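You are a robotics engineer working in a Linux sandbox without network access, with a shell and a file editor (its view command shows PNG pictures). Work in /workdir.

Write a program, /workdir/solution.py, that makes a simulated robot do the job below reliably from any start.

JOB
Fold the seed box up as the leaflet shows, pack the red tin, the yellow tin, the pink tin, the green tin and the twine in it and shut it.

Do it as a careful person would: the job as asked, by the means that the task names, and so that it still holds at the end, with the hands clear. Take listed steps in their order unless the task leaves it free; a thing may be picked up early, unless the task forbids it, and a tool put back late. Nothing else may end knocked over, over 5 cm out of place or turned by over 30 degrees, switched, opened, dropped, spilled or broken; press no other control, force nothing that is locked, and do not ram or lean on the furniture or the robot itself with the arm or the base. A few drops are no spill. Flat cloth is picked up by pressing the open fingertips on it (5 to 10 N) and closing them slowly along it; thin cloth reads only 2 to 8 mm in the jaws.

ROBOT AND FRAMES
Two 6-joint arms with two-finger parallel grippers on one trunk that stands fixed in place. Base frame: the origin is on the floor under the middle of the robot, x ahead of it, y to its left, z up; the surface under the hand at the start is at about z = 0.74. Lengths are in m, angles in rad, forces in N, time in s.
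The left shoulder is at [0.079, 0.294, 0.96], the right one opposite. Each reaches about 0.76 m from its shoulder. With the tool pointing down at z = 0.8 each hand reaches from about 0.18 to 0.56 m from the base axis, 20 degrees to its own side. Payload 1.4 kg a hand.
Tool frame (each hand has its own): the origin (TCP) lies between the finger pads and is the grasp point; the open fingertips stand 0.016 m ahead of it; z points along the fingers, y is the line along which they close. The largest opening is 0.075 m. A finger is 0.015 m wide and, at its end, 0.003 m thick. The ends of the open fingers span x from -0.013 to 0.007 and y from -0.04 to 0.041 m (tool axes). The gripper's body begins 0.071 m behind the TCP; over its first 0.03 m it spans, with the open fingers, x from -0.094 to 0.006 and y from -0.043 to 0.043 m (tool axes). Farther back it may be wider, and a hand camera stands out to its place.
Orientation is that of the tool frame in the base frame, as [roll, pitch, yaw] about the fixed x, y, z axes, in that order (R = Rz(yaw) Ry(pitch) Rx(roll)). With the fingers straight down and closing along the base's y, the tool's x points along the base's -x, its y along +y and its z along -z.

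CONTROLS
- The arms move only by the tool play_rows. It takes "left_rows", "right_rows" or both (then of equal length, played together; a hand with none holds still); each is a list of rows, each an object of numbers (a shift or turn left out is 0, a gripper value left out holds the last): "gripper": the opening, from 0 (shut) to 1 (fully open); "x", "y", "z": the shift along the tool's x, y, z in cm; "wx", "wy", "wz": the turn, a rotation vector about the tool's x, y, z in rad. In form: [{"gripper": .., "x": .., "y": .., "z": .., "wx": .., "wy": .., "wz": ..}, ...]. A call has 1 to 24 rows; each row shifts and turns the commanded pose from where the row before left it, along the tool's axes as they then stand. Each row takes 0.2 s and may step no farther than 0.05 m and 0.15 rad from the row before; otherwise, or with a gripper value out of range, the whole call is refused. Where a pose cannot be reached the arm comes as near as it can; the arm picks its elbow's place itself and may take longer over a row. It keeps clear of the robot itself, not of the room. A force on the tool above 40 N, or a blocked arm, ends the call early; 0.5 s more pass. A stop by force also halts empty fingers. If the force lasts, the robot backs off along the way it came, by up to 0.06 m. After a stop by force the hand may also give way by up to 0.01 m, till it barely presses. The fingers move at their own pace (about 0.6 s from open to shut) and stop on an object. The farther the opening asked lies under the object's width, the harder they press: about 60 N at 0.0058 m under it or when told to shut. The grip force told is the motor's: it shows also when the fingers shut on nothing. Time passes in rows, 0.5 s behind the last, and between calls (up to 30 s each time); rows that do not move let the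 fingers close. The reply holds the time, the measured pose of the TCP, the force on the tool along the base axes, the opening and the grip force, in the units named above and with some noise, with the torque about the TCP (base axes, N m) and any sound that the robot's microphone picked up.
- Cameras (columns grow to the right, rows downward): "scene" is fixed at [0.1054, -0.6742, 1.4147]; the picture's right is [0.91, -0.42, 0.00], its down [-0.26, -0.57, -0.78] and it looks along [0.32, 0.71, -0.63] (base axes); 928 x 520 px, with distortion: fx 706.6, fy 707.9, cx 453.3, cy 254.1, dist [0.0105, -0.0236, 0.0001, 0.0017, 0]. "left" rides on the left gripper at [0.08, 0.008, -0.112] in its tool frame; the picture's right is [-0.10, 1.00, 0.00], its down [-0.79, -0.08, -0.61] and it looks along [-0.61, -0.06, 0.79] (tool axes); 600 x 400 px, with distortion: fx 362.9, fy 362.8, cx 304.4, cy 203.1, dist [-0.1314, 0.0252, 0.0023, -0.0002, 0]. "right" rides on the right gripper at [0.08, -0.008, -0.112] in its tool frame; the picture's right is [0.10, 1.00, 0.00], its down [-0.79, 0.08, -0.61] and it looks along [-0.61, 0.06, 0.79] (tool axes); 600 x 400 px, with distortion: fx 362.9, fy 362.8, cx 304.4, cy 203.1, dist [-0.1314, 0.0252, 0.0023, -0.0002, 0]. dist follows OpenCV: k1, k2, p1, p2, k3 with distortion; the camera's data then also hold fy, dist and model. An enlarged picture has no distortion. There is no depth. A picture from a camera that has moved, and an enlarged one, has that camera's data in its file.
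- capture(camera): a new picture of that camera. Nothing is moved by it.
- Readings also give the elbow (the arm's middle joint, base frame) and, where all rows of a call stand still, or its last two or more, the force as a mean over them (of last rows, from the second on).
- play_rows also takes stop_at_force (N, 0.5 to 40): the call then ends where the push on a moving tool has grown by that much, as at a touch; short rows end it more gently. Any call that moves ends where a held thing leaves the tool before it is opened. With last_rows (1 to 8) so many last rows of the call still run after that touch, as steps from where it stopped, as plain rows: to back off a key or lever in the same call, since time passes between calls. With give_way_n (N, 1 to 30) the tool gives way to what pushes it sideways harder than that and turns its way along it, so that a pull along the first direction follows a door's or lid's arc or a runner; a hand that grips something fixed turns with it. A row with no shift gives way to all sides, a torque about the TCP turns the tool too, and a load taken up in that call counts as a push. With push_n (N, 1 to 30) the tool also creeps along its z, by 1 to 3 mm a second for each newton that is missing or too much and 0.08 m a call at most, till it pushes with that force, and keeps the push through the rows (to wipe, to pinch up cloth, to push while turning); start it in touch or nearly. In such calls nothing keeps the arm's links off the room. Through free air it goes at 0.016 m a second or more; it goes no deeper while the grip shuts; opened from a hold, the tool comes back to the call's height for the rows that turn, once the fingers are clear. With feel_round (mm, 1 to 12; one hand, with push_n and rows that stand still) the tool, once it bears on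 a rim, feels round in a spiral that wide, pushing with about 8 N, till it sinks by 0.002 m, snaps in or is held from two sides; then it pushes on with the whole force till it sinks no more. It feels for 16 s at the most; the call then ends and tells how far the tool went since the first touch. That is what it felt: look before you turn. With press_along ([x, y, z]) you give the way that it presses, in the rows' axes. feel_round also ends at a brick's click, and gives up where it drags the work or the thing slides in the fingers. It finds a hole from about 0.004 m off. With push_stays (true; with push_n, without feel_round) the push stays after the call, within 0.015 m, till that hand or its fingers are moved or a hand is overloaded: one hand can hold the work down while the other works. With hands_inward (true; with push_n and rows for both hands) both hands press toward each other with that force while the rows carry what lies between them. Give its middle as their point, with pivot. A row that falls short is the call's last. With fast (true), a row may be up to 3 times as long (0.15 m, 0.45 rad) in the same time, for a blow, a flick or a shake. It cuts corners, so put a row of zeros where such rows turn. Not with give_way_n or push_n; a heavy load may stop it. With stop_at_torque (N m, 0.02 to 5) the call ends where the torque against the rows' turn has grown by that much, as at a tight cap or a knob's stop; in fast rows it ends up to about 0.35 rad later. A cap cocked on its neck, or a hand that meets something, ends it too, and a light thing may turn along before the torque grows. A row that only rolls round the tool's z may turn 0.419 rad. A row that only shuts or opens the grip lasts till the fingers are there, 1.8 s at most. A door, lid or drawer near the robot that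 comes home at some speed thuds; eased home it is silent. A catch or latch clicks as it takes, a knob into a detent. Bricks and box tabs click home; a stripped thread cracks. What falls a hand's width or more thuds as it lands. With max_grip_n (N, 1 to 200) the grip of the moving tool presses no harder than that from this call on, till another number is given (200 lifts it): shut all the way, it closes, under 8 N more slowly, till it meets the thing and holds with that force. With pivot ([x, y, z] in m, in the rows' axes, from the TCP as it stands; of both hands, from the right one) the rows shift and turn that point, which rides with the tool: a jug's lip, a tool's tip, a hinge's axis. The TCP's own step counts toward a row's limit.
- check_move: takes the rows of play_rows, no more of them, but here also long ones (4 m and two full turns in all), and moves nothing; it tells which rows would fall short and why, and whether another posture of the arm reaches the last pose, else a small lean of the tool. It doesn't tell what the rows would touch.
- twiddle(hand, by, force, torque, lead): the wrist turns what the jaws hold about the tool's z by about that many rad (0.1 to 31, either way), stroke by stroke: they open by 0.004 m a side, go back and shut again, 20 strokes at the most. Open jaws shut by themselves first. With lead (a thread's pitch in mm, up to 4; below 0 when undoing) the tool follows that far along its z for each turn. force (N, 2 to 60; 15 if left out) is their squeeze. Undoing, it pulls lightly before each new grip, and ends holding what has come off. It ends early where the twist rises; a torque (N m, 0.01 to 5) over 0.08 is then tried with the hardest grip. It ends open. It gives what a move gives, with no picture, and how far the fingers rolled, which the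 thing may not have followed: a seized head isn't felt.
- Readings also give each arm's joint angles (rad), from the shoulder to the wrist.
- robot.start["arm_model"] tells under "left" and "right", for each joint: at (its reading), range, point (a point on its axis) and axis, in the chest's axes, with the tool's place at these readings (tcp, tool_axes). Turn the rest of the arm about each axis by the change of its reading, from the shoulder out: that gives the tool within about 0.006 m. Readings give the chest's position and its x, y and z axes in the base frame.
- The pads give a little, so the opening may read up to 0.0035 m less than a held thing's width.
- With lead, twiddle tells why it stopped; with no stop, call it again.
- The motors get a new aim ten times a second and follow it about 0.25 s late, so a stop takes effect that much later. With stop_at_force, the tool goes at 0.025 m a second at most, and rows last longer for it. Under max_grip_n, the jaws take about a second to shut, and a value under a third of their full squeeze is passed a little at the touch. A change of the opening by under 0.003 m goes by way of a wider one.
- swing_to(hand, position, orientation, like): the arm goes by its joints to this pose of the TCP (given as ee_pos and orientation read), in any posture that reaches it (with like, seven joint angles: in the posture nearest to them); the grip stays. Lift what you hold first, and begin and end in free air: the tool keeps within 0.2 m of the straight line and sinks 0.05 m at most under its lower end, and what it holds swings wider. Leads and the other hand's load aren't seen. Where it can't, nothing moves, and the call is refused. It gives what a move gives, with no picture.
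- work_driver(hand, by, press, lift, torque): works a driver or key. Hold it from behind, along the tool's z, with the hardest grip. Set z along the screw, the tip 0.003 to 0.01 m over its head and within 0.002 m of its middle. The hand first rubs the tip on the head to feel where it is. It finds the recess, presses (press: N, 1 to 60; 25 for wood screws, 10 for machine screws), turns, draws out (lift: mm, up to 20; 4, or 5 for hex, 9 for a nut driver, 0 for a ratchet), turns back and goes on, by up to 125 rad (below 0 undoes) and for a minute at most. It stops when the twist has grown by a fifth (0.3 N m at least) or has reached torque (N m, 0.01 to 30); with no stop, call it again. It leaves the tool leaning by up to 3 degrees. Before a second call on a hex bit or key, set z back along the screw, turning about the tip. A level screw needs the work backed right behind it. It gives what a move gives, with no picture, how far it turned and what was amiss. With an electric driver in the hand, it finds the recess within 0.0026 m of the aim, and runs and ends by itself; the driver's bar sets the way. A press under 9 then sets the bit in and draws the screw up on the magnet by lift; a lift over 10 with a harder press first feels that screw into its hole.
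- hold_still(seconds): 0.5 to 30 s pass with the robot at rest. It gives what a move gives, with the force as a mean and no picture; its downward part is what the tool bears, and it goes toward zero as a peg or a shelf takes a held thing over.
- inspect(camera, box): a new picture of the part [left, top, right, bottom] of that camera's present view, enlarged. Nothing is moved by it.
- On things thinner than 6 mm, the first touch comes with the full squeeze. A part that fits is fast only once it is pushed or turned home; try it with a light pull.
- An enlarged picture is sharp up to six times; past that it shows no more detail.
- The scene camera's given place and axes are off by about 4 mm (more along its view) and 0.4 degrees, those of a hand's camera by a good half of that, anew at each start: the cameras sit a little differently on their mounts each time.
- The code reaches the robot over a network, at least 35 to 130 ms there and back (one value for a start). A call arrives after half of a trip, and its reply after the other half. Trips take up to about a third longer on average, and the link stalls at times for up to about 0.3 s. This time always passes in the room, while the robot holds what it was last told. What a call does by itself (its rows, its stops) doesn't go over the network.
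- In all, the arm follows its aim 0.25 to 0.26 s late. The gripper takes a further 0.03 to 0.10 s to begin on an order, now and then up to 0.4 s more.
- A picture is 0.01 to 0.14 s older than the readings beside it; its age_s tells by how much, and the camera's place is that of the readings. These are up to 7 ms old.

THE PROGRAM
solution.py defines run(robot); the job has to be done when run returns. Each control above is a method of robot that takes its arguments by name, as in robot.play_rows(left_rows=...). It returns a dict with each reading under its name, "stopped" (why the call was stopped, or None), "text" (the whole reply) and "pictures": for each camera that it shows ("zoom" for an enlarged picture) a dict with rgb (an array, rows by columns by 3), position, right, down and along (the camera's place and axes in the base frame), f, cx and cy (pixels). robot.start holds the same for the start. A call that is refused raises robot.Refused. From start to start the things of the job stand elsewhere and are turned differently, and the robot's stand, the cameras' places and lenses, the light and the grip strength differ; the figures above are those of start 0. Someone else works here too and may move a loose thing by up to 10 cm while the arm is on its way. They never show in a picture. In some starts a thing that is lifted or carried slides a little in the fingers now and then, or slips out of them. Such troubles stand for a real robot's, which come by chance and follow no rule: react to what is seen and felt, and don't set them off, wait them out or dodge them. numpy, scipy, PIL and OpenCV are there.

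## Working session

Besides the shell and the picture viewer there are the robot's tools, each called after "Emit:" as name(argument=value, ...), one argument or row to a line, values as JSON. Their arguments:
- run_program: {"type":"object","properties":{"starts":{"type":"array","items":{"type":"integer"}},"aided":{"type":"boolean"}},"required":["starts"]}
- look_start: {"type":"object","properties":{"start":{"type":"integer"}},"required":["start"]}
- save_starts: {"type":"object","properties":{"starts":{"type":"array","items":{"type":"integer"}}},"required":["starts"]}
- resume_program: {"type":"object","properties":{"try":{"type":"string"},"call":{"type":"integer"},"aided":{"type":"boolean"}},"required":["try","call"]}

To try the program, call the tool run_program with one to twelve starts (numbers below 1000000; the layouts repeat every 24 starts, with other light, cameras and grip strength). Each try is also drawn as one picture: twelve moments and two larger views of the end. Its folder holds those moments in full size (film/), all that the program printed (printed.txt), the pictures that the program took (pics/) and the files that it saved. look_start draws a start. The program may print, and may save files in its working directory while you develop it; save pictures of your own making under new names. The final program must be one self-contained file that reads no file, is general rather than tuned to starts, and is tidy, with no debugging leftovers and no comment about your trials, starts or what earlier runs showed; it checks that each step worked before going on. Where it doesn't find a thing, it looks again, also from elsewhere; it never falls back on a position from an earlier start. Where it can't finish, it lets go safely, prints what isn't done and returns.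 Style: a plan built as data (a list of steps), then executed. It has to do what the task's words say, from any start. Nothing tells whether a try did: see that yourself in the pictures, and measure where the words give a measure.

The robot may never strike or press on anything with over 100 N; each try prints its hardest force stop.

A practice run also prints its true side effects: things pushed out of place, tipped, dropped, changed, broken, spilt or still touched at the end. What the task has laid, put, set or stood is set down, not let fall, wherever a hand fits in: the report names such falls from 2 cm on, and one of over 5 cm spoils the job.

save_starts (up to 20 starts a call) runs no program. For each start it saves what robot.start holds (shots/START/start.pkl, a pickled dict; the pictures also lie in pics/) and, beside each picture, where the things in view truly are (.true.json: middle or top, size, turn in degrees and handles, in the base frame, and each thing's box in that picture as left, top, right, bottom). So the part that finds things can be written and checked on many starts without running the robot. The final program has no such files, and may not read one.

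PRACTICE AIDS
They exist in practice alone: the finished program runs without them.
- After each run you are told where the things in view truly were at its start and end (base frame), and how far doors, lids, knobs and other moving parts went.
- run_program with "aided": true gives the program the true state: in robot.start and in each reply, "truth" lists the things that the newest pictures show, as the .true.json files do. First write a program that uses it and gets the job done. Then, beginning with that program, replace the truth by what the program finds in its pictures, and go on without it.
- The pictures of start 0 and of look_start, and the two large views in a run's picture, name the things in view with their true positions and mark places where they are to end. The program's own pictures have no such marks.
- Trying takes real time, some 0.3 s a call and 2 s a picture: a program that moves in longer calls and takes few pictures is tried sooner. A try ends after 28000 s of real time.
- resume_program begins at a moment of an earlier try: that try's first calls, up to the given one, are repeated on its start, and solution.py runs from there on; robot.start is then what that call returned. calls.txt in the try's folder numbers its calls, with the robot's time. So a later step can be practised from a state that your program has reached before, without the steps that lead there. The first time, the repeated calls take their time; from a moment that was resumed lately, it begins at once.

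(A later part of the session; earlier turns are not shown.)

Emit:
run_program(
  starts=[0,1,2,3,4,5,6,7,8,9,10,11],
  aided=true,
)

```text
start 0: the program ran to its end; ended at 96 s after 56 calls; force stops 0; side effects: none; picture: runs/054_start0/film.png
truly, at the start (base frame, m): seed box middle [0.29, 0.097, 0.741], turned 173.0 degrees; red tin middle [0.596, 0.084, 0.755], turned -31.0 degrees; seed box inside top [0.29, 0.095, 0.743], turned 173.0 degrees; yellow tin middle [0.595, 0.018, 0.755], turned -14.0 degrees; pink tin middle [0.593, -0.048, 0.755], turned 3.0 degrees; green tin middle [0.592, -0.114, 0.755], turned 20.0 degrees; twine middle [0.59, -0.18, 0.756], turned -91.0 degrees; hand towel middle [0.34, -0.266, 0.76]; seed box front wall middle [0.303, 0.198, 0.741], turned to -0.0 degrees (shut 90.0, open 0.0); seed box wall top middle [0.307, 0.227, 0.741], turned to 0.0 degrees (shut 90.0, open 0.0); seed box left lid wing middle [0.374, -0.118, 0.741], turned to 0.0 degrees (shut 90.0, open 0.0); seed box inner wall middle [0.311, 0.255, 0.741], turned to 0.0 degrees (shut 90.0, open 0.0); seed box left front ear middle [0.424, 0.183, 0.741], turned to -0.0 degrees (shut 90.0, open 0.0); seed box lid flap middle [0.252, -0.192, 0.741], turned to 0.0 degrees (shut 90.0, open 0.0); seed box lid middle [0.264, -0.101, 0.741], turned to -0.0 degrees (shut 90.0, open 0.0); seed box left side middle [0.411, 0.081, 0.741], turned to -0.0 degrees (shut 90.0, open 0.0)
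truly, at the end (base frame, m): seed box middle [0.29, 0.097, 0.741], turned 173.0 degrees; red tin middle [0.596, 0.084, 0.755], turned -31.0 degrees; seed box inside top [0.29, 0.095, 0.743], turned 173.0 degrees; yellow tin middle [0.595, 0.018, 0.755], turned -14.0 degrees; pink tin middle [0.593, -0.048, 0.755], turned 3.0 degrees; green tin middle [0.592, -0.114, 0.755], turned 20.0 degrees; twine middle [0.59, -0.18, 0.756], turned -91.0 degrees; red sock middle [0.264, -0.469, 0.767]; red sock middle [0.397, -0.465, 0.765]; dark wooden tray middle [0.328, -0.465, 0.76], turned -90.0 degrees; hand towel middle [0.34, -0.266, 0.76]; seed box inner wall middle [0.311, 0.255, 0.741], turned to 0.0 degrees (shut 90.0, open 0.0); green t-shirt middle [0.56, 0.44, 0.779]; seed box wall top middle [0.307, 0.227, 0.741], turned to 0.0 degrees (shut 90.0, open 0.0); seed box lid flap middle [0.252, -0.192, 0.741], turned to 0.0 degrees (shut 90.0, open 0.0); seed box right front ear middle [0.182, 0.214, 0.741], turned to -0.0 degrees (shut 90.0, open 0.0)
truly, parts that move: seed box front wall turns from 90 (shut) to 0 (open) degrees: -0 at the start, -0 to -0 on the way, -0 at the end; seed box wall top turns from 90 (shut) to 0 (open) degrees: 0 at the start, 0 to 0 on the way, 0 at the end; seed box left lid wing turns from 90 (shut) to 0 (open) degrees: 0 at the start, 0 to 0 on the way, 0 at the end; seed box inner wall turns from 90 (shut) to 0 (open) degrees: 0 at the start, 0 to 0 on the way, 0 at the end; seed box left front ear turns from 90 (shut) to 0 (open) degrees: -0 at the start, -0 to -0 on the way, -0 at the end; seed box lid flap turns from 90 (shut) to 0 (open) degrees: 0 at the start, 0 to 0 on the way, 0 at the end; seed box lid turns from 90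 (shut) to 0 (open) degrees: -0 at the start, -0 to -0 on the way, -0 at the end; seed box left side turns from 90 (shut) to 0 (open) degrees: -0 at the start, -0 to -0 on the way, -0 at the end

start 1: the program ran to its end; ended at 95 s after 56 calls; force stops 0; side effects: none; picture: runs/054_start1/film.png
truly, at the start (base frame, m): seed box middle [0.329, 0.241, 0.741], turned 154.0 degrees; red tin middle [0.625, 0.259, 0.755], turned -33.0 degrees; seed box inside top [0.328, 0.239, 0.743], turned 154.0 degrees; yellow tin middle [0.622, 0.194, 0.755], turned -16.0 degrees; pink tin middle [0.619, 0.128, 0.755], turned 1.0 degrees; green tin middle [0.615, 0.062, 0.755], turned 18.0 degrees; twine middle [0.612, -0.004, 0.756], turned -93.0 degrees; red sock middle [0.264, -0.369, 0.767]; dark wooden tray middle [0.328, -0.365, 0.76], turned -90.0 degrees; red sock middle [0.397, -0.365, 0.765]; seed box back wall middle [0.283, 0.149, 0.741], turned to -0.0 degrees (shut 90.0, open 0.0); seed box right side middle [0.219, 0.295, 0.741], turned to 0.0 degrees (shut 90.0, open 0.0); seed box front wall middle [0.374, 0.332, 0.741], turned to -0.0 degrees (shut 90.0, open 0.0); seed box left side middle [0.438, 0.186, 0.741], turned to 0.0 degrees (shut 90.0, open 0.0); seed box wall top middle [0.387, 0.358, 0.741], turned to -0.0 degrees (shut 90.0, open 0.0); seed box right front ear middle [0.265, 0.387, 0.741], turned to -0.0 degrees (shut 90.0, open 0.0)
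truly, at the end (base frame, m): seed box middle [0.329, 0.241, 0.741], turned 154.0 degrees; red tin middle [0.625, 0.259, 0.755], turned -33.0 degrees; seed box inside top [0.328, 0.239, 0.743], turned 154.0 degrees; yellow tin middle [0.622, 0.194, 0.755], turned -16.0 degrees; pink tin middle [0.619, 0.128, 0.755], turned 1.0 degrees; green tin middle [0.615, 0.062, 0.755], turned 18.0 degrees; twine middle [0.612, -0.004, 0.756], turned -93.0 degrees; red sock middle [0.264, -0.369, 0.767]; dark wooden tray middle [0.328, -0.365, 0.76], turned -90.0 degrees; red sock middle [0.397, -0.365, 0.765]; seed box right front ear middle [0.265, 0.387, 0.741], turned to -0.0 degrees (shut 90.0, open 0.0); seed box inner wall middle [0.4, 0.384, 0.741], turned to -0.0 degrees (shut 90.0, open 0.0); seed box wall top middle [0.387, 0.358, 0.741], turned to -0.0 degrees (shut 90.0, open 0.0); seed box front wall middle [0.374, 0.332, 0.741], turned to -0.0 degrees (shut 90.0, open 0.0); seed box right side middle [0.219, 0.295, 0.741], turned to 0.0 degrees (shut 90.0, open 0.0); green t-shirt middle [0.56, 0.54, 0.779]
truly, parts that move: seed box back wall turns from 90 (shut) to 0 (open) degrees: -0 at the start, -0 to -0 on the way, -0 at the end; seed box right side turns from 90 (shut) to 0 (open) degrees: 0 at the start, 0 to 0 on the way, 0 at the end; seed box front wall turns from 90 (shut) to 0 (open) degrees: -0 at the start, -0 to -0 on the way, -0 at the end; seed box left side turns from 90 (shut) to 0 (open) degrees: 0 at the start, 0 to 0 on the way, 0 at the end; seed box wall top turns from 90 (shut) to 0 (open) degrees: -0 at the start, -0 to -0 on the way, -0 at the end; seed box right front ear turns from 90 (shut) to 0 (open) degrees: -0 at the start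, -0 to -0 on the way, -0 at the end; seed box lid turns from 90 (shut) to 0 (open) degrees: -0 at the start, -0 to -0 on the way, -0 at the end; seed box left lid wing turns from 90 (shut) to 0 (open) degrees: 0 at the start, 0 to 0 on the way, 0 at the end

start 2: the program ran to its end; ended at 97 s after 56 calls; force stops 0; side effects: none; picture: runs/054_start2/film.png
truly, at the start (base frame, m): seed box middle [0.314, 0.003, 0.741], turned 151.0 degrees; red tin middle [0.561, -0.179, 0.755], turned 127.0 degrees; seed box inside top [0.313, 0.002, 0.743], turned 151.0 degrees; yellow tin middle [0.587, -0.118, 0.755], turned 144.0 degrees; pink tin middle [0.613, -0.057, 0.755], turned 161.0 degrees; green tin middle [0.638, 0.004, 0.755], turned 178.0 degrees; twine middle [0.664, 0.065, 0.756], turned 67.0 degrees; seed box left lid wing middle [0.312, -0.228, 0.741], turned to 0.0 degrees (shut 90.0, open 0.0); seed box front wall middle [0.364, 0.093, 0.741], turned to -0.0 degrees (shut 90.0, open 0.0); seed box wall top middle [0.378, 0.118, 0.741], turned to -0.0 degrees (shut 90.0, open 0.0); seed box left back ear middle [0.371, -0.145, 0.741], turned to 0.0 degrees (shut 90.0, open 0.0); seed box right front ear middle [0.257, 0.152, 0.741], turned to -0.0 degrees (shut 90.0, open 0.0); seed box inner wall middle [0.392, 0.143, 0.741], turned to -0.0 degrees (shut 90.0, open 0.0); seed box right side middle [0.207, 0.063, 0.741], turned to 0.0 degrees (shut 90.0, open 0.0); seed box lid middle [0.216, -0.171, 0.741], turned to -0.0 degrees (shut 90.0, open 0.0); seed box back wall middle [0.264, -0.086, 0.741], turned to -0.0 degrees (shut 90.0, open 0.0)
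truly, at the end (base frame, m): red tin middle [0.561, -0.179, 0.755], turned 127.0 degrees; yellow tin middle [0.587, -0.118, 0.755], turned 144.0 degrees; pink tin middle [0.613, -0.057, 0.755], turned 161.0 degrees; green tin middle [0.638, 0.004, 0.755], turned 178.0 degrees; twine middle [0.664, 0.065, 0.756], turned 67.0 degrees; hand towel middle [0.34, -0.367, 0.76]; red sock middle [0.264, -0.569, 0.767]; red sock middle [0.397, -0.565, 0.765]; dark wooden tray middle [0.328, -0.565, 0.76], turned -90.0 degrees; seed box left lid wing middle [0.312, -0.228, 0.741], turned to 0.0 degrees (shut 90.0, open 0.0); seed box lid flap middle [0.171, -0.251, 0.741], turned to 0.0 degrees (shut 90.0, open 0.0); seed box lid middle [0.216, -0.171, 0.741], turned to -0.0 degrees (shut 90.0, open 0.0); green t-shirt middle [0.56, 0.34, 0.779]; folded grey t-shirt middle [0.623, -0.535, 0.771], turned -89.0 degrees; folded blue t-shirt middle [0.633, -0.531, 0.75], turned -91.0 degrees; seed box right front ear middle [0.257, 0.152, 0.741], turned to -0.0 degrees (shut 90.0, open 0.0)
truly, parts that move: seed box left lid wing turns from 90 (shut) to 0 (open) degrees: 0 at the start, 0 to 0 on the way, 0 at the end; seed box front wall turns from 90 (shut) to 0 (open) degrees: -0 at the start, -0 to -0 on the way, -0 at the end; seed box wall top turns from 90 (shut) to 0 (open) degrees: -0 at the start, -0 to -0 on the way, -0 at the end; seed box left back ear turns from 90 (shut) to 0 (open) degrees: 0 at the start, 0 to 0 on the way, 0 at the end; seed box right front ear turns from 90 (shut) to 0 (open) degrees: -0 at the start, -0 to -0 on the way, -0 at the end; seed box inner wall turns from 90 (shut) to 0 (open) degrees: -0 at the start, -0 to -0 on the way, -0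 at the end; seed box right side turns from 90 (shut) to 0 (open) degrees: 0 at the start, 0 to 0 on the way, 0 at the end; seed box lid turns from 90 (shut) to 0 (open) degrees: -0 at the start, -0 to -0 on the way, -0 at the end

start 3: the program ran to its end; ended at 97 s after 56 calls; force stops 0; side effects: none; picture: runs/054_start3/film.png
truly, at the start (base frame, m): seed box middle [0.305, -0.009, 0.742], turned 180.0 degrees; red tin middle [0.553, -0.126, 0.755], turned 143.0 degrees; seed box inside top [0.305, -0.011, 0.743], turned 180.0 degrees; yellow tin middle [0.561, -0.061, 0.755], turned 160.0 degrees; pink tin middle [0.569, 0.005, 0.755], turned 177.0 degrees; green tin middle [0.577, 0.07, 0.755], turned -166.0 degrees; twine middle [0.585, 0.136, 0.756], turned 83.0 degrees; seed box back wall middle [0.305, -0.112, 0.742], turned to 0.0 degrees (shut 90.0, open 0.0); seed box wall top middle [0.305, 0.122, 0.742], turned to 0.0 degrees (shut 90.0, open 0.0); seed box front wall middle [0.305, 0.093, 0.742], turned to -0.0 degrees (shut 90.0, open 0.0); seed box inner wall middle [0.305, 0.15, 0.742], turned to 0.0 degrees (shut 90.0, open 0.0); seed box lid middle [0.305, -0.209, 0.742], turned to 0.5 degrees (shut 90.0, open 0.0); seed box left front ear middle [0.427, 0.093, 0.742], turned to -0.0 degrees (shut 90.0, open 0.0); seed box left back ear middle [0.427, -0.111, 0.742], turned to 0.1 degrees (shut 90.0, open 0.0); seed box right back ear middle [0.183, -0.111, 0.741], turned to 0.0 degrees (shut 90.0, open 0.0); seed box left lid wing middle [0.416, -0.212, 0.742], turned to -0.0 degrees (shut 90.0, open 0.0)
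truly, at the end (base frame, m): seed box middle [0.305, -0.009, 0.742], turned 180.0 degrees; red tin middle [0.553, -0.126, 0.755], turned 143.0 degrees; seed box inside top [0.305, -0.011, 0.743], turned 180.0 degrees; yellow tin middle [0.561, -0.061, 0.755], turned 160.0 degrees; pink tin middle [0.569, 0.005, 0.755], turned 177.0 degrees; green tin middle [0.577, 0.07, 0.755], turned -166.0 degrees; twine middle [0.585, 0.136, 0.756], turned 83.0 degrees; hand towel middle [0.34, -0.367, 0.76]; red sock middle [0.264, -0.569, 0.767]; red sock middle [0.397, -0.565, 0.765]; dark wooden tray middle [0.328, -0.565, 0.76], turned -90.0 degrees; seed box lid flap middle [0.305, -0.301, 0.743], turned to 0.1 degrees (shut 90.0, open 0.0); seed box lid middle [0.305, -0.209, 0.742], turned to 0.5 degrees (shut 90.0, open 0.0); seed box right lid wing middle [0.193, -0.212, 0.742], turned to -0.0 degrees (shut 90.0, open 0.0); seed box left lid wing middle [0.416, -0.212, 0.742], turned to -0.0 degrees (shut 90.0, open 0.0); green t-shirt middle [0.56, 0.34, 0.779]
truly, parts that move: seed box back wall turns from 90 (shut) to 0 (open) degrees: 0 at the start, 0 to 0 on the way, 0 at the end; seed box wall top turns from 90 (shut) to 0 (open) degrees: 0 at the start, 0 to 0 on the way, 0 at the end; seed box front wall turns from 90 (shut) to 0 (open) degrees: -0 at the start, -0 to -0 on the way, -0 at the end; seed box inner wall turns from 90 (shut) to 0 (open) degrees: 0 at the start, 0 to 0 on the way, 0 at the end; seed box lid turns from 90 (shut) to 0 (open) degrees: 0.5 at the start, 0.5 to 0.5 on the way, 0.5 at the end; seed box left front ear turns from 90 (shut) to 0 (open) degrees: -0 at the start, -0 to -0 on the way, -0 at the end; seed box left back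 ear turns from 90 (shut) to 0 (open) degrees: 0.1 at the start, 0.1 to 0.1 on the way, 0.1 at the end; seed box right back ear turns from 90 (shut) to 0 (open) degrees: 0 at the start, 0 to 0 on the way, 0 at the end

start 4: the program ran to its end; ended at 92 s after 56 calls; force stops 0; side effects: none; picture: runs/054_start4/film.png
truly, at the start (base frame, m): seed box middle [0.357, 0.262, 0.741], turned -179.0 degrees; red tin middle [0.573, 0.266, 0.755], turned -26.0 degrees; seed box inside top [0.358, 0.26, 0.743], turned -179.0 degrees; yellow tin middle [0.578, 0.2, 0.755], turned -9.0 degrees; pink tin middle [0.583, 0.134, 0.755], turned 8.0 degrees; green tin middle [0.588, 0.068, 0.755], turned 25.0 degrees; twine middle [0.593, 0.003, 0.756], turned -86.0 degrees; red sock middle [0.264, -0.369, 0.767]; dark wooden tray middle [0.328, -0.365, 0.76], turned -90.0 degrees; red sock middle [0.397, -0.365, 0.765]; seed box front wall middle [0.355, 0.364, 0.741], turned to -0.0 degrees (shut 90.0, open 0.0); hand towel middle [0.34, -0.166, 0.76]; seed box right side middle [0.235, 0.259, 0.741], turned to 0.0 degrees (shut 90.0, open 0.0); seed box wall top middle [0.354, 0.393, 0.741], turned to -0.0 degrees (shut 90.0, open 0.0); seed box back wall middle [0.36, 0.16, 0.741], turned to -0.0 degrees (shut 90.0, open 0.0); seed box right front ear middle [0.233, 0.361, 0.741], turned to -0.0 degrees (shut 90.0, open 0.0)
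truly, at the end (base frame, m): seed box middle [0.357, 0.262, 0.741], turned -179.0 degrees; red tin middle [0.573, 0.266, 0.755], turned -26.0 degrees; seed box inside top [0.358, 0.26, 0.743], turned -179.0 degrees; yellow tin middle [0.578, 0.2, 0.755], turned -9.0 degrees; pink tin middle [0.583, 0.134, 0.755], turned 8.0 degrees; green tin middle [0.588, 0.068, 0.755], turned 25.0 degrees; twine middle [0.593, 0.003, 0.756], turned -86.0 degrees; dark wooden tray middle [0.328, -0.365, 0.76], turned -90.0 degrees; red sock middle [0.397, -0.365, 0.765]; seed box inner wall middle [0.353, 0.422, 0.741], turned to -0.0 degrees (shut 90.0, open 0.0); seed box wall top middle [0.354, 0.393, 0.741], turned to -0.0 degrees (shut 90.0, open 0.0); seed box right front ear middle [0.233, 0.361, 0.741], turned to -0.0 degrees (shut 90.0, open 0.0); seed box front wall middle [0.355, 0.364, 0.741], turned to -0.0 degrees (shut 90.0, open 0.0); seed box right side middle [0.235, 0.259, 0.741], turned to 0.0 degrees (shut 90.0, open 0.0); seed box left front ear middle [0.477, 0.368, 0.741], turned to -0.0 degrees (shut 90.0, open 0.0); green t-shirt middle [0.56, 0.54, 0.779]
truly, parts that move: seed box front wall turns from 90 (shut) to 0 (open) degrees: -0 at the start, -0 to -0 on the way, -0 at the end; seed box right side turns from 90 (shut) to 0 (open) degrees: 0 at the start, 0 to 0 on the way, 0 at the end; seed box wall top turns from 90 (shut) to 0 (open) degrees: -0 at the start, -0 to -0 on the way, -0 at the end; seed box back wall turns from 90 (shut) to 0 (open) degrees: -0 at the start, -0 to -0 on the way, -0 at the end; seed box right front ear turns from 90 (shut) to 0 (open) degrees: -0 at the start, -0 to -0 on the way, -0 at the end; seed box right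 lid wing turns from 90 (shut) to 0 (open) degrees: 0 at the start, 0 to 0 on the way, 0 at the end; seed box right back ear turns from 90 (shut) to 0 (open) degrees: 0 at the start, 0 to 0 on the way, 0 at the end; seed box lid turns from 90 (shut) to 0 (open) degrees: 0 at the start, 0 to 0 on the way, 0 at the end

start 5: the program ran to its end; ended at 91 s after 56 calls; force stops 0; side effects: none; picture: runs/054_start5/film.png
truly, at the start (base frame, m): seed box middle [0.358, 0.067, 0.741], turned 172.0 degrees; red tin middle [0.574, -0.141, 0.755], turned 143.0 degrees; seed box inside top [0.357, 0.065, 0.743], turned 172.0 degrees; yellow tin middle [0.582, -0.076, 0.755], turned 160.0 degrees; pink tin middle [0.59, -0.01, 0.755], turned 177.0 degrees; green tin middle [0.598, 0.055, 0.755], turned -166.0 degrees; twine middle [0.606, 0.121, 0.756], turned 83.0 degrees; seed box front wall middle [0.371, 0.168, 0.741], turned to -0.0 degrees (shut 90.0, open 0.0); seed box wall top middle [0.375, 0.197, 0.741], turned to -0.0 degrees (shut 90.0, open 0.0); seed box inner wall middle [0.379, 0.225, 0.741], turned to -0.0 degrees (shut 90.0, open 0.0); seed box right front ear middle [0.25, 0.185, 0.741], turned to -0.0 degrees (shut 90.0, open 0.0); red sock middle [0.314, -0.519, 0.767]; seed box left front ear middle [0.492, 0.153, 0.741], turned to -0.0 degrees (shut 90.0, open 0.0); seed box right side middle [0.237, 0.083, 0.741], turned to 0.0 degrees (shut 90.0, open 0.0); dark wooden tray middle [0.378, -0.515, 0.76], turned -90.0 degrees; seed box left side middle [0.479, 0.051, 0.741], turned to 0.0 degrees (shut 90.0, open 0.0)
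truly, at the end (base frame, m): seed box middle [0.358, 0.067, 0.741], turned 172.0 degrees; red tin middle [0.574, -0.141, 0.755], turned 143.0 degrees; seed box inside top [0.357, 0.065, 0.743], turned 172.0 degrees; yellow tin middle [0.582, -0.076, 0.755], turned 160.0 degrees; pink tin middle [0.59, -0.01, 0.755], turned 177.0 degrees; green tin middle [0.598, 0.055, 0.755], turned -166.0 degrees; twine middle [0.606, 0.121, 0.756], turned 83.0 degrees; red sock middle [0.314, -0.519, 0.767]; dark wooden tray middle [0.378, -0.515, 0.76], turned -90.0 degrees; hand towel middle [0.39, -0.316, 0.76]; red sock middle [0.447, -0.515, 0.765]; seed box lid flap middle [0.319, -0.222, 0.741], turned to 0.0 degrees (shut 90.0, open 0.0); seed box inner wall middle [0.379, 0.225, 0.741], turned to -0.0 degrees (shut 90.0, open 0.0); seed box right front ear middle [0.25, 0.185, 0.741], turned to -0.0 degrees (shut 90.0, open 0.0); seed box wall top middle [0.375, 0.197, 0.741], turned to -0.0 degrees (shut 90.0, open 0.0); seed box lid middle [0.331, -0.13, 0.741], turned to 0.0 degrees (shut 90.0, open 0.0)
truly, parts that move: seed box front wall turns from 90 (shut) to 0 (open) degrees: -0 at the start, -0 to -0 on the way, -0 at the end; seed box wall top turns from 90 (shut) to 0 (open) degrees: -0 at the start, -0 to -0 on the way, -0 at the end; seed box inner wall turns from 90 (shut) to 0 (open) degrees: -0 at the start, -0 to -0 on the way, -0 at the end; seed box right front ear turns from 90 (shut) to 0 (open) degrees: -0 at the start, -0 to -0 on the way, -0 at the end; seed box left front ear turns from 90 (shut) to 0 (open) degrees: -0 at the start, -0 to -0 on the way, -0 at the end; seed box right side turns from 90 (shut) to 0 (open) degrees: 0 at the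 start, 0 to 0 on the way, 0 at the end; seed box left side turns from 90 (shut) to 0 (open) degrees: 0 at the start, 0 to 0 on the way, 0 at the end; seed box right back ear turns from 90 (shut) to 0 (open) degrees: 0 at the start, 0 to 0 on the way, 0 at the end

start 6: the program ran to its end; ended at 98 s after 56 calls; force stops 0; side effects: none; picture: runs/054_start6/film.png
truly, at the start (base frame, m): seed box middle [0.344, 0.137, 0.741], turned 157.0 degrees; red tin middle [0.546, -0.117, 0.755], turned 145.0 degrees; seed box inside top [0.343, 0.136, 0.743], turned 157.0 degrees; yellow tin middle [0.552, -0.052, 0.755], turned 162.0 degrees; pink tin middle [0.557, 0.014, 0.755], turned 179.0 degrees; green tin middle [0.563, 0.08, 0.755], turned -164.0 degrees; twine middle [0.569, 0.146, 0.756], turned 85.0 degrees; seed box left lid wing middle [0.366, -0.093, 0.741], turned to 0.0 degrees (shut 90.0, open 0.0); seed box lid middle [0.265, -0.046, 0.741], turned to 0.0 degrees (shut 90.0, open 0.0); seed box lid flap middle [0.228, -0.131, 0.741], turned to 0.0 degrees (shut 90.0, open 0.0); hand towel middle [0.34, -0.267, 0.76]; seed box left back ear middle [0.416, -0.005, 0.741], turned to 0.0 degrees (shut 90.0, open 0.0); seed box back wall middle [0.303, 0.043, 0.741], turned to -0.0 degrees (shut 90.0, open 0.0); seed box right side middle [0.232, 0.186, 0.741], turned to 0.0 degrees (shut 90.0, open 0.0); seed box right lid wing middle [0.161, -0.004, 0.741], turned to 0.0 degrees (shut 90.0, open 0.0); seed box front wall middle [0.385, 0.231, 0.741], turned to -0.0 degrees (shut 90.0, open 0.0)
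truly, at the end (base frame, m): seed box middle [0.344, 0.137, 0.741], turned 157.0 degrees; red tin middle [0.546, -0.117, 0.755], turned 145.0 degrees; seed box inside top [0.343, 0.136, 0.743], turned 157.0 degrees; yellow tin middle [0.552, -0.052, 0.755], turned 162.0 degrees; pink tin middle [0.557, 0.014, 0.755], turned 179.0 degrees; green tin middle [0.563, 0.08, 0.755], turned -164.0 degrees; twine middle [0.569, 0.146, 0.756], turned 85.0 degrees; red sock middle [0.264, -0.469, 0.767]; red sock middle [0.397, -0.465, 0.765]; dark wooden tray middle [0.328, -0.465, 0.76], turned -90.0 degrees; hand towel middle [0.34, -0.267, 0.76]; seed box right front ear middle [0.273, 0.28, 0.741], turned to -0.0 degrees (shut 90.0, open 0.0); seed box inner wall middle [0.407, 0.284, 0.741], turned to -0.0 degrees (shut 90.0, open 0.0); seed box wall top middle [0.396, 0.258, 0.741], turned to -0.0 degrees (shut 90.0, open 0.0); green t-shirt middle [0.56, 0.44, 0.779]; seed box front wall middle [0.385, 0.231, 0.741], turned to -0.0 degrees (shut 90.0, open 0.0)
truly, parts that move: seed box left lid wing turns from 90 (shut) to 0 (open) degrees: 0 at the start, 0 to 0 on the way, 0 at the end; seed box lid turns from 90 (shut) to 0 (open) degrees: 0 at the start, 0 to 0 on the way, 0 at the end; seed box lid flap turns from 90 (shut) to 0 (open) degrees: 0 at the start, 0 to 0 on the way, 0 at the end; seed box left back ear turns from 90 (shut) to 0 (open) degrees: 0 at the start, 0 to 0 on the way, 0 at the end; seed box back wall turns from 90 (shut) to 0 (open) degrees: -0 at the start, -0 to -0 on the way, -0 at the end; seed box right side turns from 90 (shut) to 0 (open) degrees: 0 at the start, 0 to 0 on the way, 0 at the end; seed box right lid wing turns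 from 90 (shut) to 0 (open) degrees: 0 at the start, 0 to 0 on the way, 0 at the end; seed box front wall turns from 90 (shut) to 0 (open) degrees: -0 at the start, -0 to -0 on the way, -0 at the end

start 7: the program ran to its end; ended at 91 s after 56 calls; force stops 0; side effects: none; picture: runs/054_start7/film.png
truly, at the start (base frame, m): seed box middle [0.295, 0.017, 0.741], turned 156.0 degrees; red tin middle [0.604, -0.138, 0.755], turned 153.0 degrees; seed box inside top [0.294, 0.016, 0.743], turned 156.0 degrees; yellow tin middle [0.601, -0.072, 0.755], turned 170.0 degrees; pink tin middle [0.598, -0.006, 0.755], turned -173.0 degrees; green tin middle [0.595, 0.06, 0.755], turned -156.0 degrees; twine middle [0.592, 0.125, 0.756], turned 93.0 degrees; seed box front wall middle [0.336, 0.111, 0.741], turned to -0.0 degrees (shut 90.0, open 0.0); seed box wall top middle [0.348, 0.137, 0.741], turned to -0.0 degrees (shut 90.0, open 0.0); seed box left back ear middle [0.365, -0.125, 0.741], turned to 0.0 degrees (shut 90.0, open 0.0); seed box inner wall middle [0.36, 0.163, 0.741], turned to -0.0 degrees (shut 90.0, open 0.0); seed box left lid wing middle [0.315, -0.213, 0.741], turned to 0.0 degrees (shut 90.0, open 0.0); seed box back wall middle [0.253, -0.076, 0.741], turned to -0.0 degrees (shut 90.0, open 0.0); seed box left side middle [0.407, -0.032, 0.741], turned to -0.0 degrees (shut 90.0, open 0.0); seed box lid middle [0.214, -0.165, 0.741], turned to -0.0 degrees (shut 90.0, open 0.0); seed box left front ear middle [0.448, 0.061, 0.741], turned to -0.0 degrees (shut 90.0, open 0.0)
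truly, at the end (base frame, m): seed box middle [0.295, 0.017, 0.741], turned 156.0 degrees; red tin middle [0.604, -0.138, 0.755], turned 153.0 degrees; seed box inside top [0.294, 0.016, 0.743], turned 156.0 degrees; green tin middle [0.595, 0.06, 0.755], turned -156.0 degrees; twine middle [0.592, 0.125, 0.756], turned 93.0 degrees; hand towel middle [0.34, -0.367, 0.76]; red sock middle [0.264, -0.569, 0.767]; red sock middle [0.397, -0.565, 0.765]; dark wooden tray middle [0.328, -0.565, 0.76], turned -90.0 degrees; seed box left lid wing middle [0.315, -0.213, 0.741], turned to 0.0 degrees (shut 90.0, open 0.0); seed box lid flap middle [0.177, -0.25, 0.741], turned to 0.0 degrees (shut 90.0, open 0.0); seed box lid middle [0.214, -0.165, 0.741], turned to -0.0 degrees (shut 90.0, open 0.0); green t-shirt middle [0.56, 0.34, 0.779]; seed box left back ear middle [0.365, -0.125, 0.741], turned to 0.0 degrees (shut 90.0, open 0.0); folded grey t-shirt middle [0.623, -0.535, 0.771], turned -89.0 degrees; seed box right front ear middle [0.225, 0.16, 0.741], turned to -0.0 degrees (shut 90.0, open 0.0)
truly, parts that move: seed box front wall turns from 90 (shut) to 0 (open) degrees: -0 at the start, -0 to -0 on the way, -0 at the end; seed box wall top turns from 90 (shut) to 0 (open) degrees: -0 at the start, -0 to -0 on the way, -0 at the end; seed box left back ear turns from 90 (shut) to 0 (open) degrees: 0 at the start, 0 to 0 on the way, 0 at the end; seed box inner wall turns from 90 (shut) to 0 (open) degrees: -0 at the start, -0 to -0 on the way, -0 at the end; seed box left lid wing turns from 90 (shut) to 0 (open) degrees: 0 at the start, 0 to 0 on the way, 0 at the end; seed box back wall turns from 90 (shut) to 0 (open) degrees: -0 at the start, -0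 to -0 on the way, -0 at the end; seed box left side turns from 90 (shut) to 0 (open) degrees: -0 at the start, -0 to -0 on the way, -0 at the end; seed box lid turns from 90 (shut) to 0 (open) degrees: -0 at the start, -0 to -0 on the way, -0 at the end

start 8: the program ran to its end; ended at 92 s after 56 calls; force stops 0; side effects: none; picture: runs/054_start8/film.png
truly, at the start (base frame, m): seed box middle [0.339, 0.122, 0.741], turned -162.0 degrees; red tin middle [0.652, 0.096, 0.755], turned -32.0 degrees; seed box inside top [0.339, 0.12, 0.743], turned -162.0 degrees; yellow tin middle [0.649, 0.03, 0.755], turned -15.0 degrees; pink tin middle [0.647, -0.036, 0.755], turned 2.0 degrees; green tin middle [0.644, -0.102, 0.755], turned 19.0 degrees; twine middle [0.642, -0.168, 0.756], turned -92.0 degrees; seed box front wall middle [0.306, 0.219, 0.741], turned to -0.0 degrees (shut 90.0, open 0.0); seed box wall top middle [0.297, 0.246, 0.741], turned to -0.0 degrees (shut 90.0, open 0.0); seed box inner wall middle [0.288, 0.273, 0.741], turned to -0.0 degrees (shut 90.0, open 0.0); seed box left front ear middle [0.422, 0.258, 0.741], turned to -0.0 degrees (shut 90.0, open 0.0); seed box left side middle [0.455, 0.161, 0.741], turned to 0.0 degrees (shut 90.0, open 0.0); red sock middle [0.314, -0.519, 0.767]; seed box right front ear middle [0.191, 0.18, 0.741], turned to -0.0 degrees (shut 90.0, open 0.0); seed box right side middle [0.223, 0.083, 0.741], turned to -0.0 degrees (shut 90.0, open 0.0); seed box back wall middle [0.371, 0.025, 0.741], turned to -0.0 degrees (shut 90.0, open 0.0)
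truly, at the end (base frame, m): seed box middle [0.339, 0.122, 0.741], turned -162.0 degrees; red tin middle [0.652, 0.096, 0.755], turned -32.0 degrees; seed box inside top [0.339, 0.12, 0.743], turned -162.0 degrees; yellow tin middle [0.649, 0.03, 0.755], turned -15.0 degrees; pink tin middle [0.647, -0.036, 0.755], turned 2.0 degrees; green tin middle [0.644, -0.102, 0.755], turned 19.0 degrees; twine middle [0.642, -0.168, 0.756], turned -92.0 degrees; red sock middle [0.314, -0.519, 0.767]; dark wooden tray middle [0.378, -0.515, 0.76], turned -90.0 degrees; hand towel middle [0.39, -0.316, 0.76]; red sock middle [0.447, -0.515, 0.765]; seed box inner wall middle [0.288, 0.273, 0.741], turned to -0.0 degrees (shut 90.0, open 0.0); seed box wall top middle [0.297, 0.246, 0.741], turned to -0.0 degrees (shut 90.0, open 0.0); seed box front wall middle [0.306, 0.219, 0.741], turned to -0.0 degrees (shut 90.0, open 0.0); seed box left front ear middle [0.422, 0.258, 0.741], turned to -0.0 degrees (shut 90.0, open 0.0); seed box lid flap middle [0.431, -0.155, 0.741], turned to 0.0 degrees (shut 90.0, open 0.0)
truly, parts that move: seed box front wall turns from 90 (shut) to 0 (open) degrees: -0 at the start, -0 to -0 on the way, -0 at the end; seed box wall top turns from 90 (shut) to 0 (open) degrees: -0 at the start, -0 to -0 on the way, -0 at the end; seed box inner wall turns from 90 (shut) to 0 (open) degrees: -0 at the start, -0 to -0 on the way, -0 at the end; seed box left front ear turns from 90 (shut) to 0 (open) degrees: -0 at the start, -0 to -0 on the way, -0 at the end; seed box left side turns from 90 (shut) to 0 (open) degrees: 0 at the start, 0 to 0 on the way, 0 at the end; seed box right front ear turns from 90 (shut) to 0 (open) degrees: -0 at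 the start, -0 to -0 on the way, -0 at the end; seed box right side turns from 90 (shut) to 0 (open) degrees: -0 at the start, -0 to -0 on the way, -0 at the end; seed box back wall turns from 90 (shut) to 0 (open) degrees: -0 at the start, -0 to -0 on the way, -0 at the end

start 9: the program ran to its end; ended at 92 s after 56 calls; force stops 0; side effects: none; picture: runs/054_start9/film.png
truly, at the start (base frame, m): seed box middle [0.298, 0.263, 0.741], turned 177.0 degrees; red tin middle [0.621, 0.008, 0.755], turned 147.0 degrees; seed box inside top [0.298, 0.261, 0.743], turned 177.0 degrees; yellow tin middle [0.625, 0.074, 0.755], turned 164.0 degrees; pink tin middle [0.629, 0.14, 0.755], turned -179.0 degrees; green tin middle [0.633, 0.205, 0.755], turned -162.0 degrees; twine middle [0.637, 0.271, 0.756], turned 87.0 degrees; red sock middle [0.264, -0.369, 0.767]; dark wooden tray middle [0.328, -0.365, 0.76], turned -90.0 degrees; red sock middle [0.397, -0.365, 0.765]; seed box back wall middle [0.292, 0.161, 0.741], turned to -0.0 degrees (shut 90.0, open 0.0); seed box left side middle [0.42, 0.257, 0.741], turned to 0.0 degrees (shut 90.0, open 0.0); seed box front wall middle [0.303, 0.365, 0.741], turned to -0.0 degrees (shut 90.0, open 0.0); seed box left back ear middle [0.414, 0.155, 0.741], turned to 0.0 degrees (shut 90.0, open 0.0); seed box right side middle [0.176, 0.27, 0.741], turned to 0.0 degrees (shut 90.0, open 0.0); seed box wall top middle [0.305, 0.394, 0.741], turned to -0.0 degrees (shut 90.0, open 0.0)
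truly, at the end (base frame, m): seed box middle [0.298, 0.263, 0.741], turned 177.0 degrees; seed box inside top [0.298, 0.261, 0.743], turned 177.0 degrees; yellow tin middle [0.625, 0.074, 0.755], turned 164.0 degrees; pink tin middle [0.629, 0.14, 0.755], turned -179.0 degrees; green tin middle [0.633, 0.205, 0.755], turned -162.0 degrees; twine middle [0.637, 0.271, 0.756], turned 87.0 degrees; red sock middle [0.264, -0.369, 0.767]; seed box inner wall middle [0.306, 0.422, 0.741], turned to -0.0 degrees (shut 90.0, open 0.0); dark wooden tray middle [0.328, -0.365, 0.76], turned -90.0 degrees; red sock middle [0.397, -0.365, 0.765]; seed box wall top middle [0.305, 0.394, 0.741], turned to -0.0 degrees (shut 90.0, open 0.0); seed box front wall middle [0.303, 0.365, 0.741], turned to -0.0 degrees (shut 90.0, open 0.0); seed box right front ear middle [0.181, 0.372, 0.741], turned to -0.0 degrees (shut 90.0, open 0.0); seed box left front ear middle [0.425, 0.359, 0.741], turned to -0.0 degrees (shut 90.0, open 0.0); seed box right side middle [0.176, 0.27, 0.741], turned to 0.0 degrees (shut 90.0, open 0.0); seed box left side middle [0.42, 0.257, 0.741], turned to 0.0 degrees (shut 90.0, open 0.0)
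truly, parts that move: seed box back wall turns from 90 (shut) to 0 (open) degrees: -0 at the start, -0 to -0 on the way, -0 at the end; seed box left side turns from 90 (shut) to 0 (open) degrees: 0 at the start, 0 to 0 on the way, 0 at the end; seed box front wall turns from 90 (shut) to 0 (open) degrees: -0 at the start, -0 to -0 on the way, -0 at the end; seed box left back ear turns from 90 (shut) to 0 (open) degrees: 0 at the start, 0 to 0 on the way, 0 at the end; seed box right side turns from 90 (shut) to 0 (open) degrees: 0 at the start, 0 to 0 on the way, 0 at the end; seed box wall top turns from 90 (shut) to 0 (open) degrees: -0 at the start, -0 to -0 on the way, -0 at the end; seed box lid turns from 90 (shut) to 0 (open) degrees: 0 at the start, 0 to 0 on the way, 0 at the end; seed box left lid wing turns from 90 (shut) to 0 (open) degrees: 0 at the start, 0 to 0 on the way, 0 at the end

start 10: the program ran to its end; ended at 93 s after 56 calls; force stops 0; side effects: none; picture: runs/054_start10/film.png
truly, at the start (base frame, m): seed box middle [0.392, 0.126, 0.741], turned 161.0 degrees; red tin middle [0.635, 0.097, 0.755], turned -31.0 degrees; seed box inside top [0.391, 0.125, 0.743], turned 161.0 degrees; yellow tin middle [0.634, 0.031, 0.755], turned -14.0 degrees; pink tin middle [0.633, -0.035, 0.755], turned 3.0 degrees; green tin middle [0.633, -0.101, 0.755], turned 20.0 degrees; twine middle [0.632, -0.167, 0.756], turned -91.0 degrees; seed box lid flap middle [0.296, -0.149, 0.741], turned to 0.0 degrees (shut 90.0, open 0.0); seed box right side middle [0.277, 0.167, 0.741], turned to 0.0 degrees (shut 90.0, open 0.0); seed box lid middle [0.326, -0.062, 0.741], turned to 0.0 degrees (shut 90.0, open 0.0);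 seed box right front ear middle [0.311, 0.263, 0.741], turned to -0.0 degrees (shut 90.0, open 0.0); seed box front wall middle [0.426, 0.223, 0.741], turned to -0.0 degrees (shut 90.0, open 0.0); seed box wall top middle [0.435, 0.25, 0.741], turned to -0.0 degrees (shut 90.0, open 0.0); seed box inner wall middle [0.445, 0.277, 0.741], turned to -0.0 degrees (shut 90.0, open 0.0); hand towel middle [0.39, -0.267, 0.76]; seed box left lid wing middle [0.43, -0.102, 0.741], turned to 0.0 degrees (shut 90.0, open 0.0)
truly, at the end (base frame, m): seed box middle [0.392, 0.126, 0.741], turned 161.0 degrees; red tin middle [0.635, 0.097, 0.755], turned -31.0 degrees; seed box inside top [0.391, 0.125, 0.743], turned 161.0 degrees; yellow tin middle [0.634, 0.031, 0.755], turned -14.0 degrees; pink tin middle [0.633, -0.035, 0.755], turned 3.0 degrees; green tin middle [0.633, -0.101, 0.755], turned 20.0 degrees; twine middle [0.632, -0.167, 0.756], turned -91.0 degrees; red sock middle [0.314, -0.469, 0.767]; dark wooden tray middle [0.378, -0.465, 0.76], turned -90.0 degrees; red sock middle [0.447, -0.465, 0.765]; hand towel middle [0.39, -0.267, 0.76]; seed box right front ear middle [0.311, 0.263, 0.741], turned to -0.0 degrees (shut 90.0, open 0.0); seed box inner wall middle [0.445, 0.277, 0.741], turned to -0.0 degrees (shut 90.0, open 0.0); seed box wall top middle [0.435, 0.25, 0.741], turned to -0.0 degrees (shut 90.0, open 0.0); seed box lid flap middle [0.296, -0.149, 0.741], turned to 0.0 degrees (shut 90.0, open 0.0); seed box front wall middle [0.426, 0.223, 0.741], turned to -0.0 degrees (shut 90.0, open 0.0)
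truly, parts that move: seed box lid flap turns from 90 (shut) to 0 (open) degrees: 0 at the start, 0 to 0 on the way, 0 at the end; seed box right side turns from 90 (shut) to 0 (open) degrees: 0 at the start, 0 to 0 on the way, 0 at the end; seed box lid turns from 90 (shut) to 0 (open) degrees: 0 at the start, 0 to 0 on the way, 0 at the end; seed box right front ear turns from 90 (shut) to 0 (open) degrees: -0 at the start, -0 to -0 on the way, -0 at the end; seed box front wall turns from 90 (shut) to 0 (open) degrees: -0 at the start, -0 to -0 on the way, -0 at the end; seed box wall top turns from 90 (shut) to 0 (open) degrees: -0 at the start, -0 to -0 on the way, -0 at the end; seed box inner wall turns from 90 (shut) to 0 (open) degrees: -0 at the start, -0 to -0 on the way, -0 at the end; seed box left lid wing turns from 90 (shut) to 0 (open) degrees: 0 at the start, 0 to 0 on the way, 0 at the end

start 11: the program ran to its end; ended at 95 s after 56 calls; force stops 0; side effects: none; picture: runs/054_start11/film.png
truly, at the start (base frame, m): seed box middle [0.331, 0.062, 0.741], turned 150.0 degrees; red tin middle [0.638, 0.037, 0.755], turned -47.0 degrees; seed box inside top [0.33, 0.06, 0.743], turned 150.0 degrees; yellow tin middle [0.619, -0.026, 0.755], turned -30.0 degrees; pink tin middle [0.6, -0.089, 0.755], turned -13.0 degrees; green tin middle [0.581, -0.152, 0.755], turned 4.0 degrees; twine middle [0.561, -0.215, 0.756], turned -107.0 degrees; seed box left lid wing middle [0.326, -0.169, 0.741], turned to 0.0 degrees (shut 90.0, open 0.0); seed box left back ear middle [0.385, -0.087, 0.741], turned to 0.0 degrees (shut 90.0, open 0.0); seed box lid middle [0.231, -0.111, 0.741], turned to -0.0 degrees (shut 90.0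, open 0.0); seed box front wall middle [0.382, 0.15, 0.741], turned to -0.0 degrees (shut 90.0, open 0.0); seed box right side middle [0.225, 0.123, 0.741], turned to 0.0 degrees (shut 90.0, open 0.0); seed box back wall middle [0.279, -0.027, 0.741], turned to -0.0 degrees (shut 90.0, open 0.0); seed box right front ear middle [0.276, 0.212, 0.741], turned to -0.0 degrees (shut 90.0, open 0.0); seed box lid flap middle [0.184, -0.191, 0.741], turned to 0.0 degrees (shut 90.0, open 0.0); hand towel middle [0.34, -0.367, 0.76]
truly, at the end (base frame, m): seed box middle [0.331, 0.062, 0.741], turned 150.0 degrees; seed box inside top [0.33, 0.06, 0.743], turned 150.0 degrees; green tin middle [0.581, -0.152, 0.755], turned 4.0 degrees; twine middle [0.561, -0.215, 0.756], turned -107.0 degrees; hand towel middle [0.34, -0.367, 0.76]; red sock middle [0.264, -0.569, 0.767]; red sock middle [0.397, -0.565, 0.765]; dark wooden tray middle [0.328, -0.565, 0.76], turned -90.0 degrees; seed box right front ear middle [0.276, 0.212, 0.741], turned to -0.0 degrees (shut 90.0, open 0.0); seed box lid flap middle [0.184, -0.191, 0.741], turned to 0.0 degrees (shut 90.0, open 0.0); green t-shirt middle [0.56, 0.34, 0.779]; seed box inner wall middle [0.411, 0.2, 0.741], turned to -0.0 degrees (shut 90.0, open 0.0); folded grey t-shirt middle [0.623, -0.535, 0.771], turned -89.0 degrees; seed box wall top middle [0.396, 0.175, 0.741], turned to -0.0 degrees (shut 90.0, open 0.0); folded blue t-shirt middle [0.633, -0.531, 0.75], turned -91.0 degrees; seed box lid middle [0.231, -0.111, 0.741], turned to -0.0 degrees (shut 90.0, open 0.0)
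truly, parts that move: seed box left lid wing turns from 90 (shut) to 0 (open) degrees: 0 at the start, 0 to 0 on the way, 0 at the end; seed box left back ear turns from 90 (shut) to 0 (open) degrees: 0 at the start, 0 to 0 on the way, 0 at the end; seed box lid turns from 90 (shut) to 0 (open) degrees: -0 at the start, -0 to -0 on the way, -0 at the end; seed box front wall turns from 90 (shut) to 0 (open) degrees: -0 at the start, -0 to -0 on the way, -0 at the end; seed box right side turns from 90 (shut) to 0 (open) degrees: 0 at the start, 0 to 0 on the way, 0 at the end; seed box back wall turns from 90 (shut) to 0 (open) degrees: -0 at the start, -0 to -0 on the way, -0 at the end; seed box right front ear turns from 90 (shut) to 0 (open) degrees: -0 at the start, -0 to -0 on the way, -0 at the end; seed box lid flap turns from 90 (shut) to 0 (open) degrees: 0 at the start, 0 to 0 on the way, 0 at the end
```

```bash
cd /workdir; for s in 0 1 2 3 4 5 6 7 8 9 10 11; do d=$(ls -d runs/*_start$s | tail -1); echo $d $(stat -c %y $d/v000.pkl | cut -c12-19) $(stat -c %y $d/log.txt | cut -c12-19); cut -c1-190 $d/log.txt | grep -v "^==\|shots\|^ *[-0-9]"; done
```

```text
runs/054_start0 22:19:35 22:22:14
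  calibrate [3.6 2.2 2.8 2.2 2.9 9.1 2.3 2.3 2.7 5.  2.8 2.2 3.9 3.  2.3 1.3 1.8 3.3 3.6]
runs/054_start1 22:18:45 22:21:25
  calibrate [5.3 3.9 6.3 2.3 3.3 8.  5.2 2.7 5.8 3.8 2.3 2.7 3.4 4.  4.5 4.2 2.4 3.1 6.2]
runs/054_start2 22:19:03 22:21:52
  calibrate [ 3.4  1.6 10.3  1.5  1.9  2.1  2.4  2.4  2.8  1.8  1.9  1.   1.9  1.9  1.2  1.8  2.8  1. ]
runs/054_start3 22:19:26 22:22:08
  calibrate [ 3.3  2.4 12.1  3.5  2.4  1.1  2.6  4.5  3.   3.9  2.2  2.7  2.5  4.5  3.2  2.4  1.1  1.3  2.9]
runs/054_start4 22:18:44 22:21:32
  calibrate [1.9 1.3 1.5 1.8 1.3 1.9 1.2 1.6 1.5 2.3 1.1 1.8 1.7 2.1 0.6 2.5 1.6 1.3 3.9]
runs/054_start5 22:19:23 22:21:59
  calibrate [0.9 1.5 2.8 2.  1.5 1.  2.1 0.9 2.3 3.5 1.2 0.9 1.4 1.8 1.  1.4 1.8 1.8 1. ]
runs/054_start6 22:18:49 22:21:43
  calibrate [3.4 2.  2.1 1.6 2.2 1.2 1.8 1.7 1.5 6.3 2.1 0.9 1.4 1.8 1.1 1.5 1.1 1.3 1.5 5.5]
runs/054_start7 22:19:31 22:22:13
  calibrate [1.4 1.6 1.4 0.9 1.8 0.6 1.2 2.6 3.8 3.3 1.9 1.9 1.2 1.6 2.4 1.5 1.4 2.4 1.3]
runs/054_start8 22:19:09 22:21:47
  calibrate [2.9 1.3 2.  2.  1.2 0.7 4.2 1.1 1.2 1.4 2.2 1.6 1.1 3.5 2.3 1.6 1.8]
runs/054_start9 22:19:09 22:21:56
  calibrate [2.5 1.3 1.4 9.7 0.9 1.9 1.4 2.8 2.3 1.5 5.8 1.2 2.3 1.9 2.2 1.6 1.9 4.5]
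runs/054_start10 22:18:49 22:21:35
  calibrate [2.5 2.6 2.5 3.5 3.2 8.4 1.5 3.4 1.5 5.3 2.2 2.  2.  1.7 1.9 2.  2.3 2.3 6.3]
runs/054_start11 22:19:03 22:21:55
  calibrate [2.7 2.6 2.3 2.3 2.4 1.2 1.4 1.8 0.8 5.6 1.3 1.7 1.9 1.4 0.9 1.5 1.7 2.  1. ]
```

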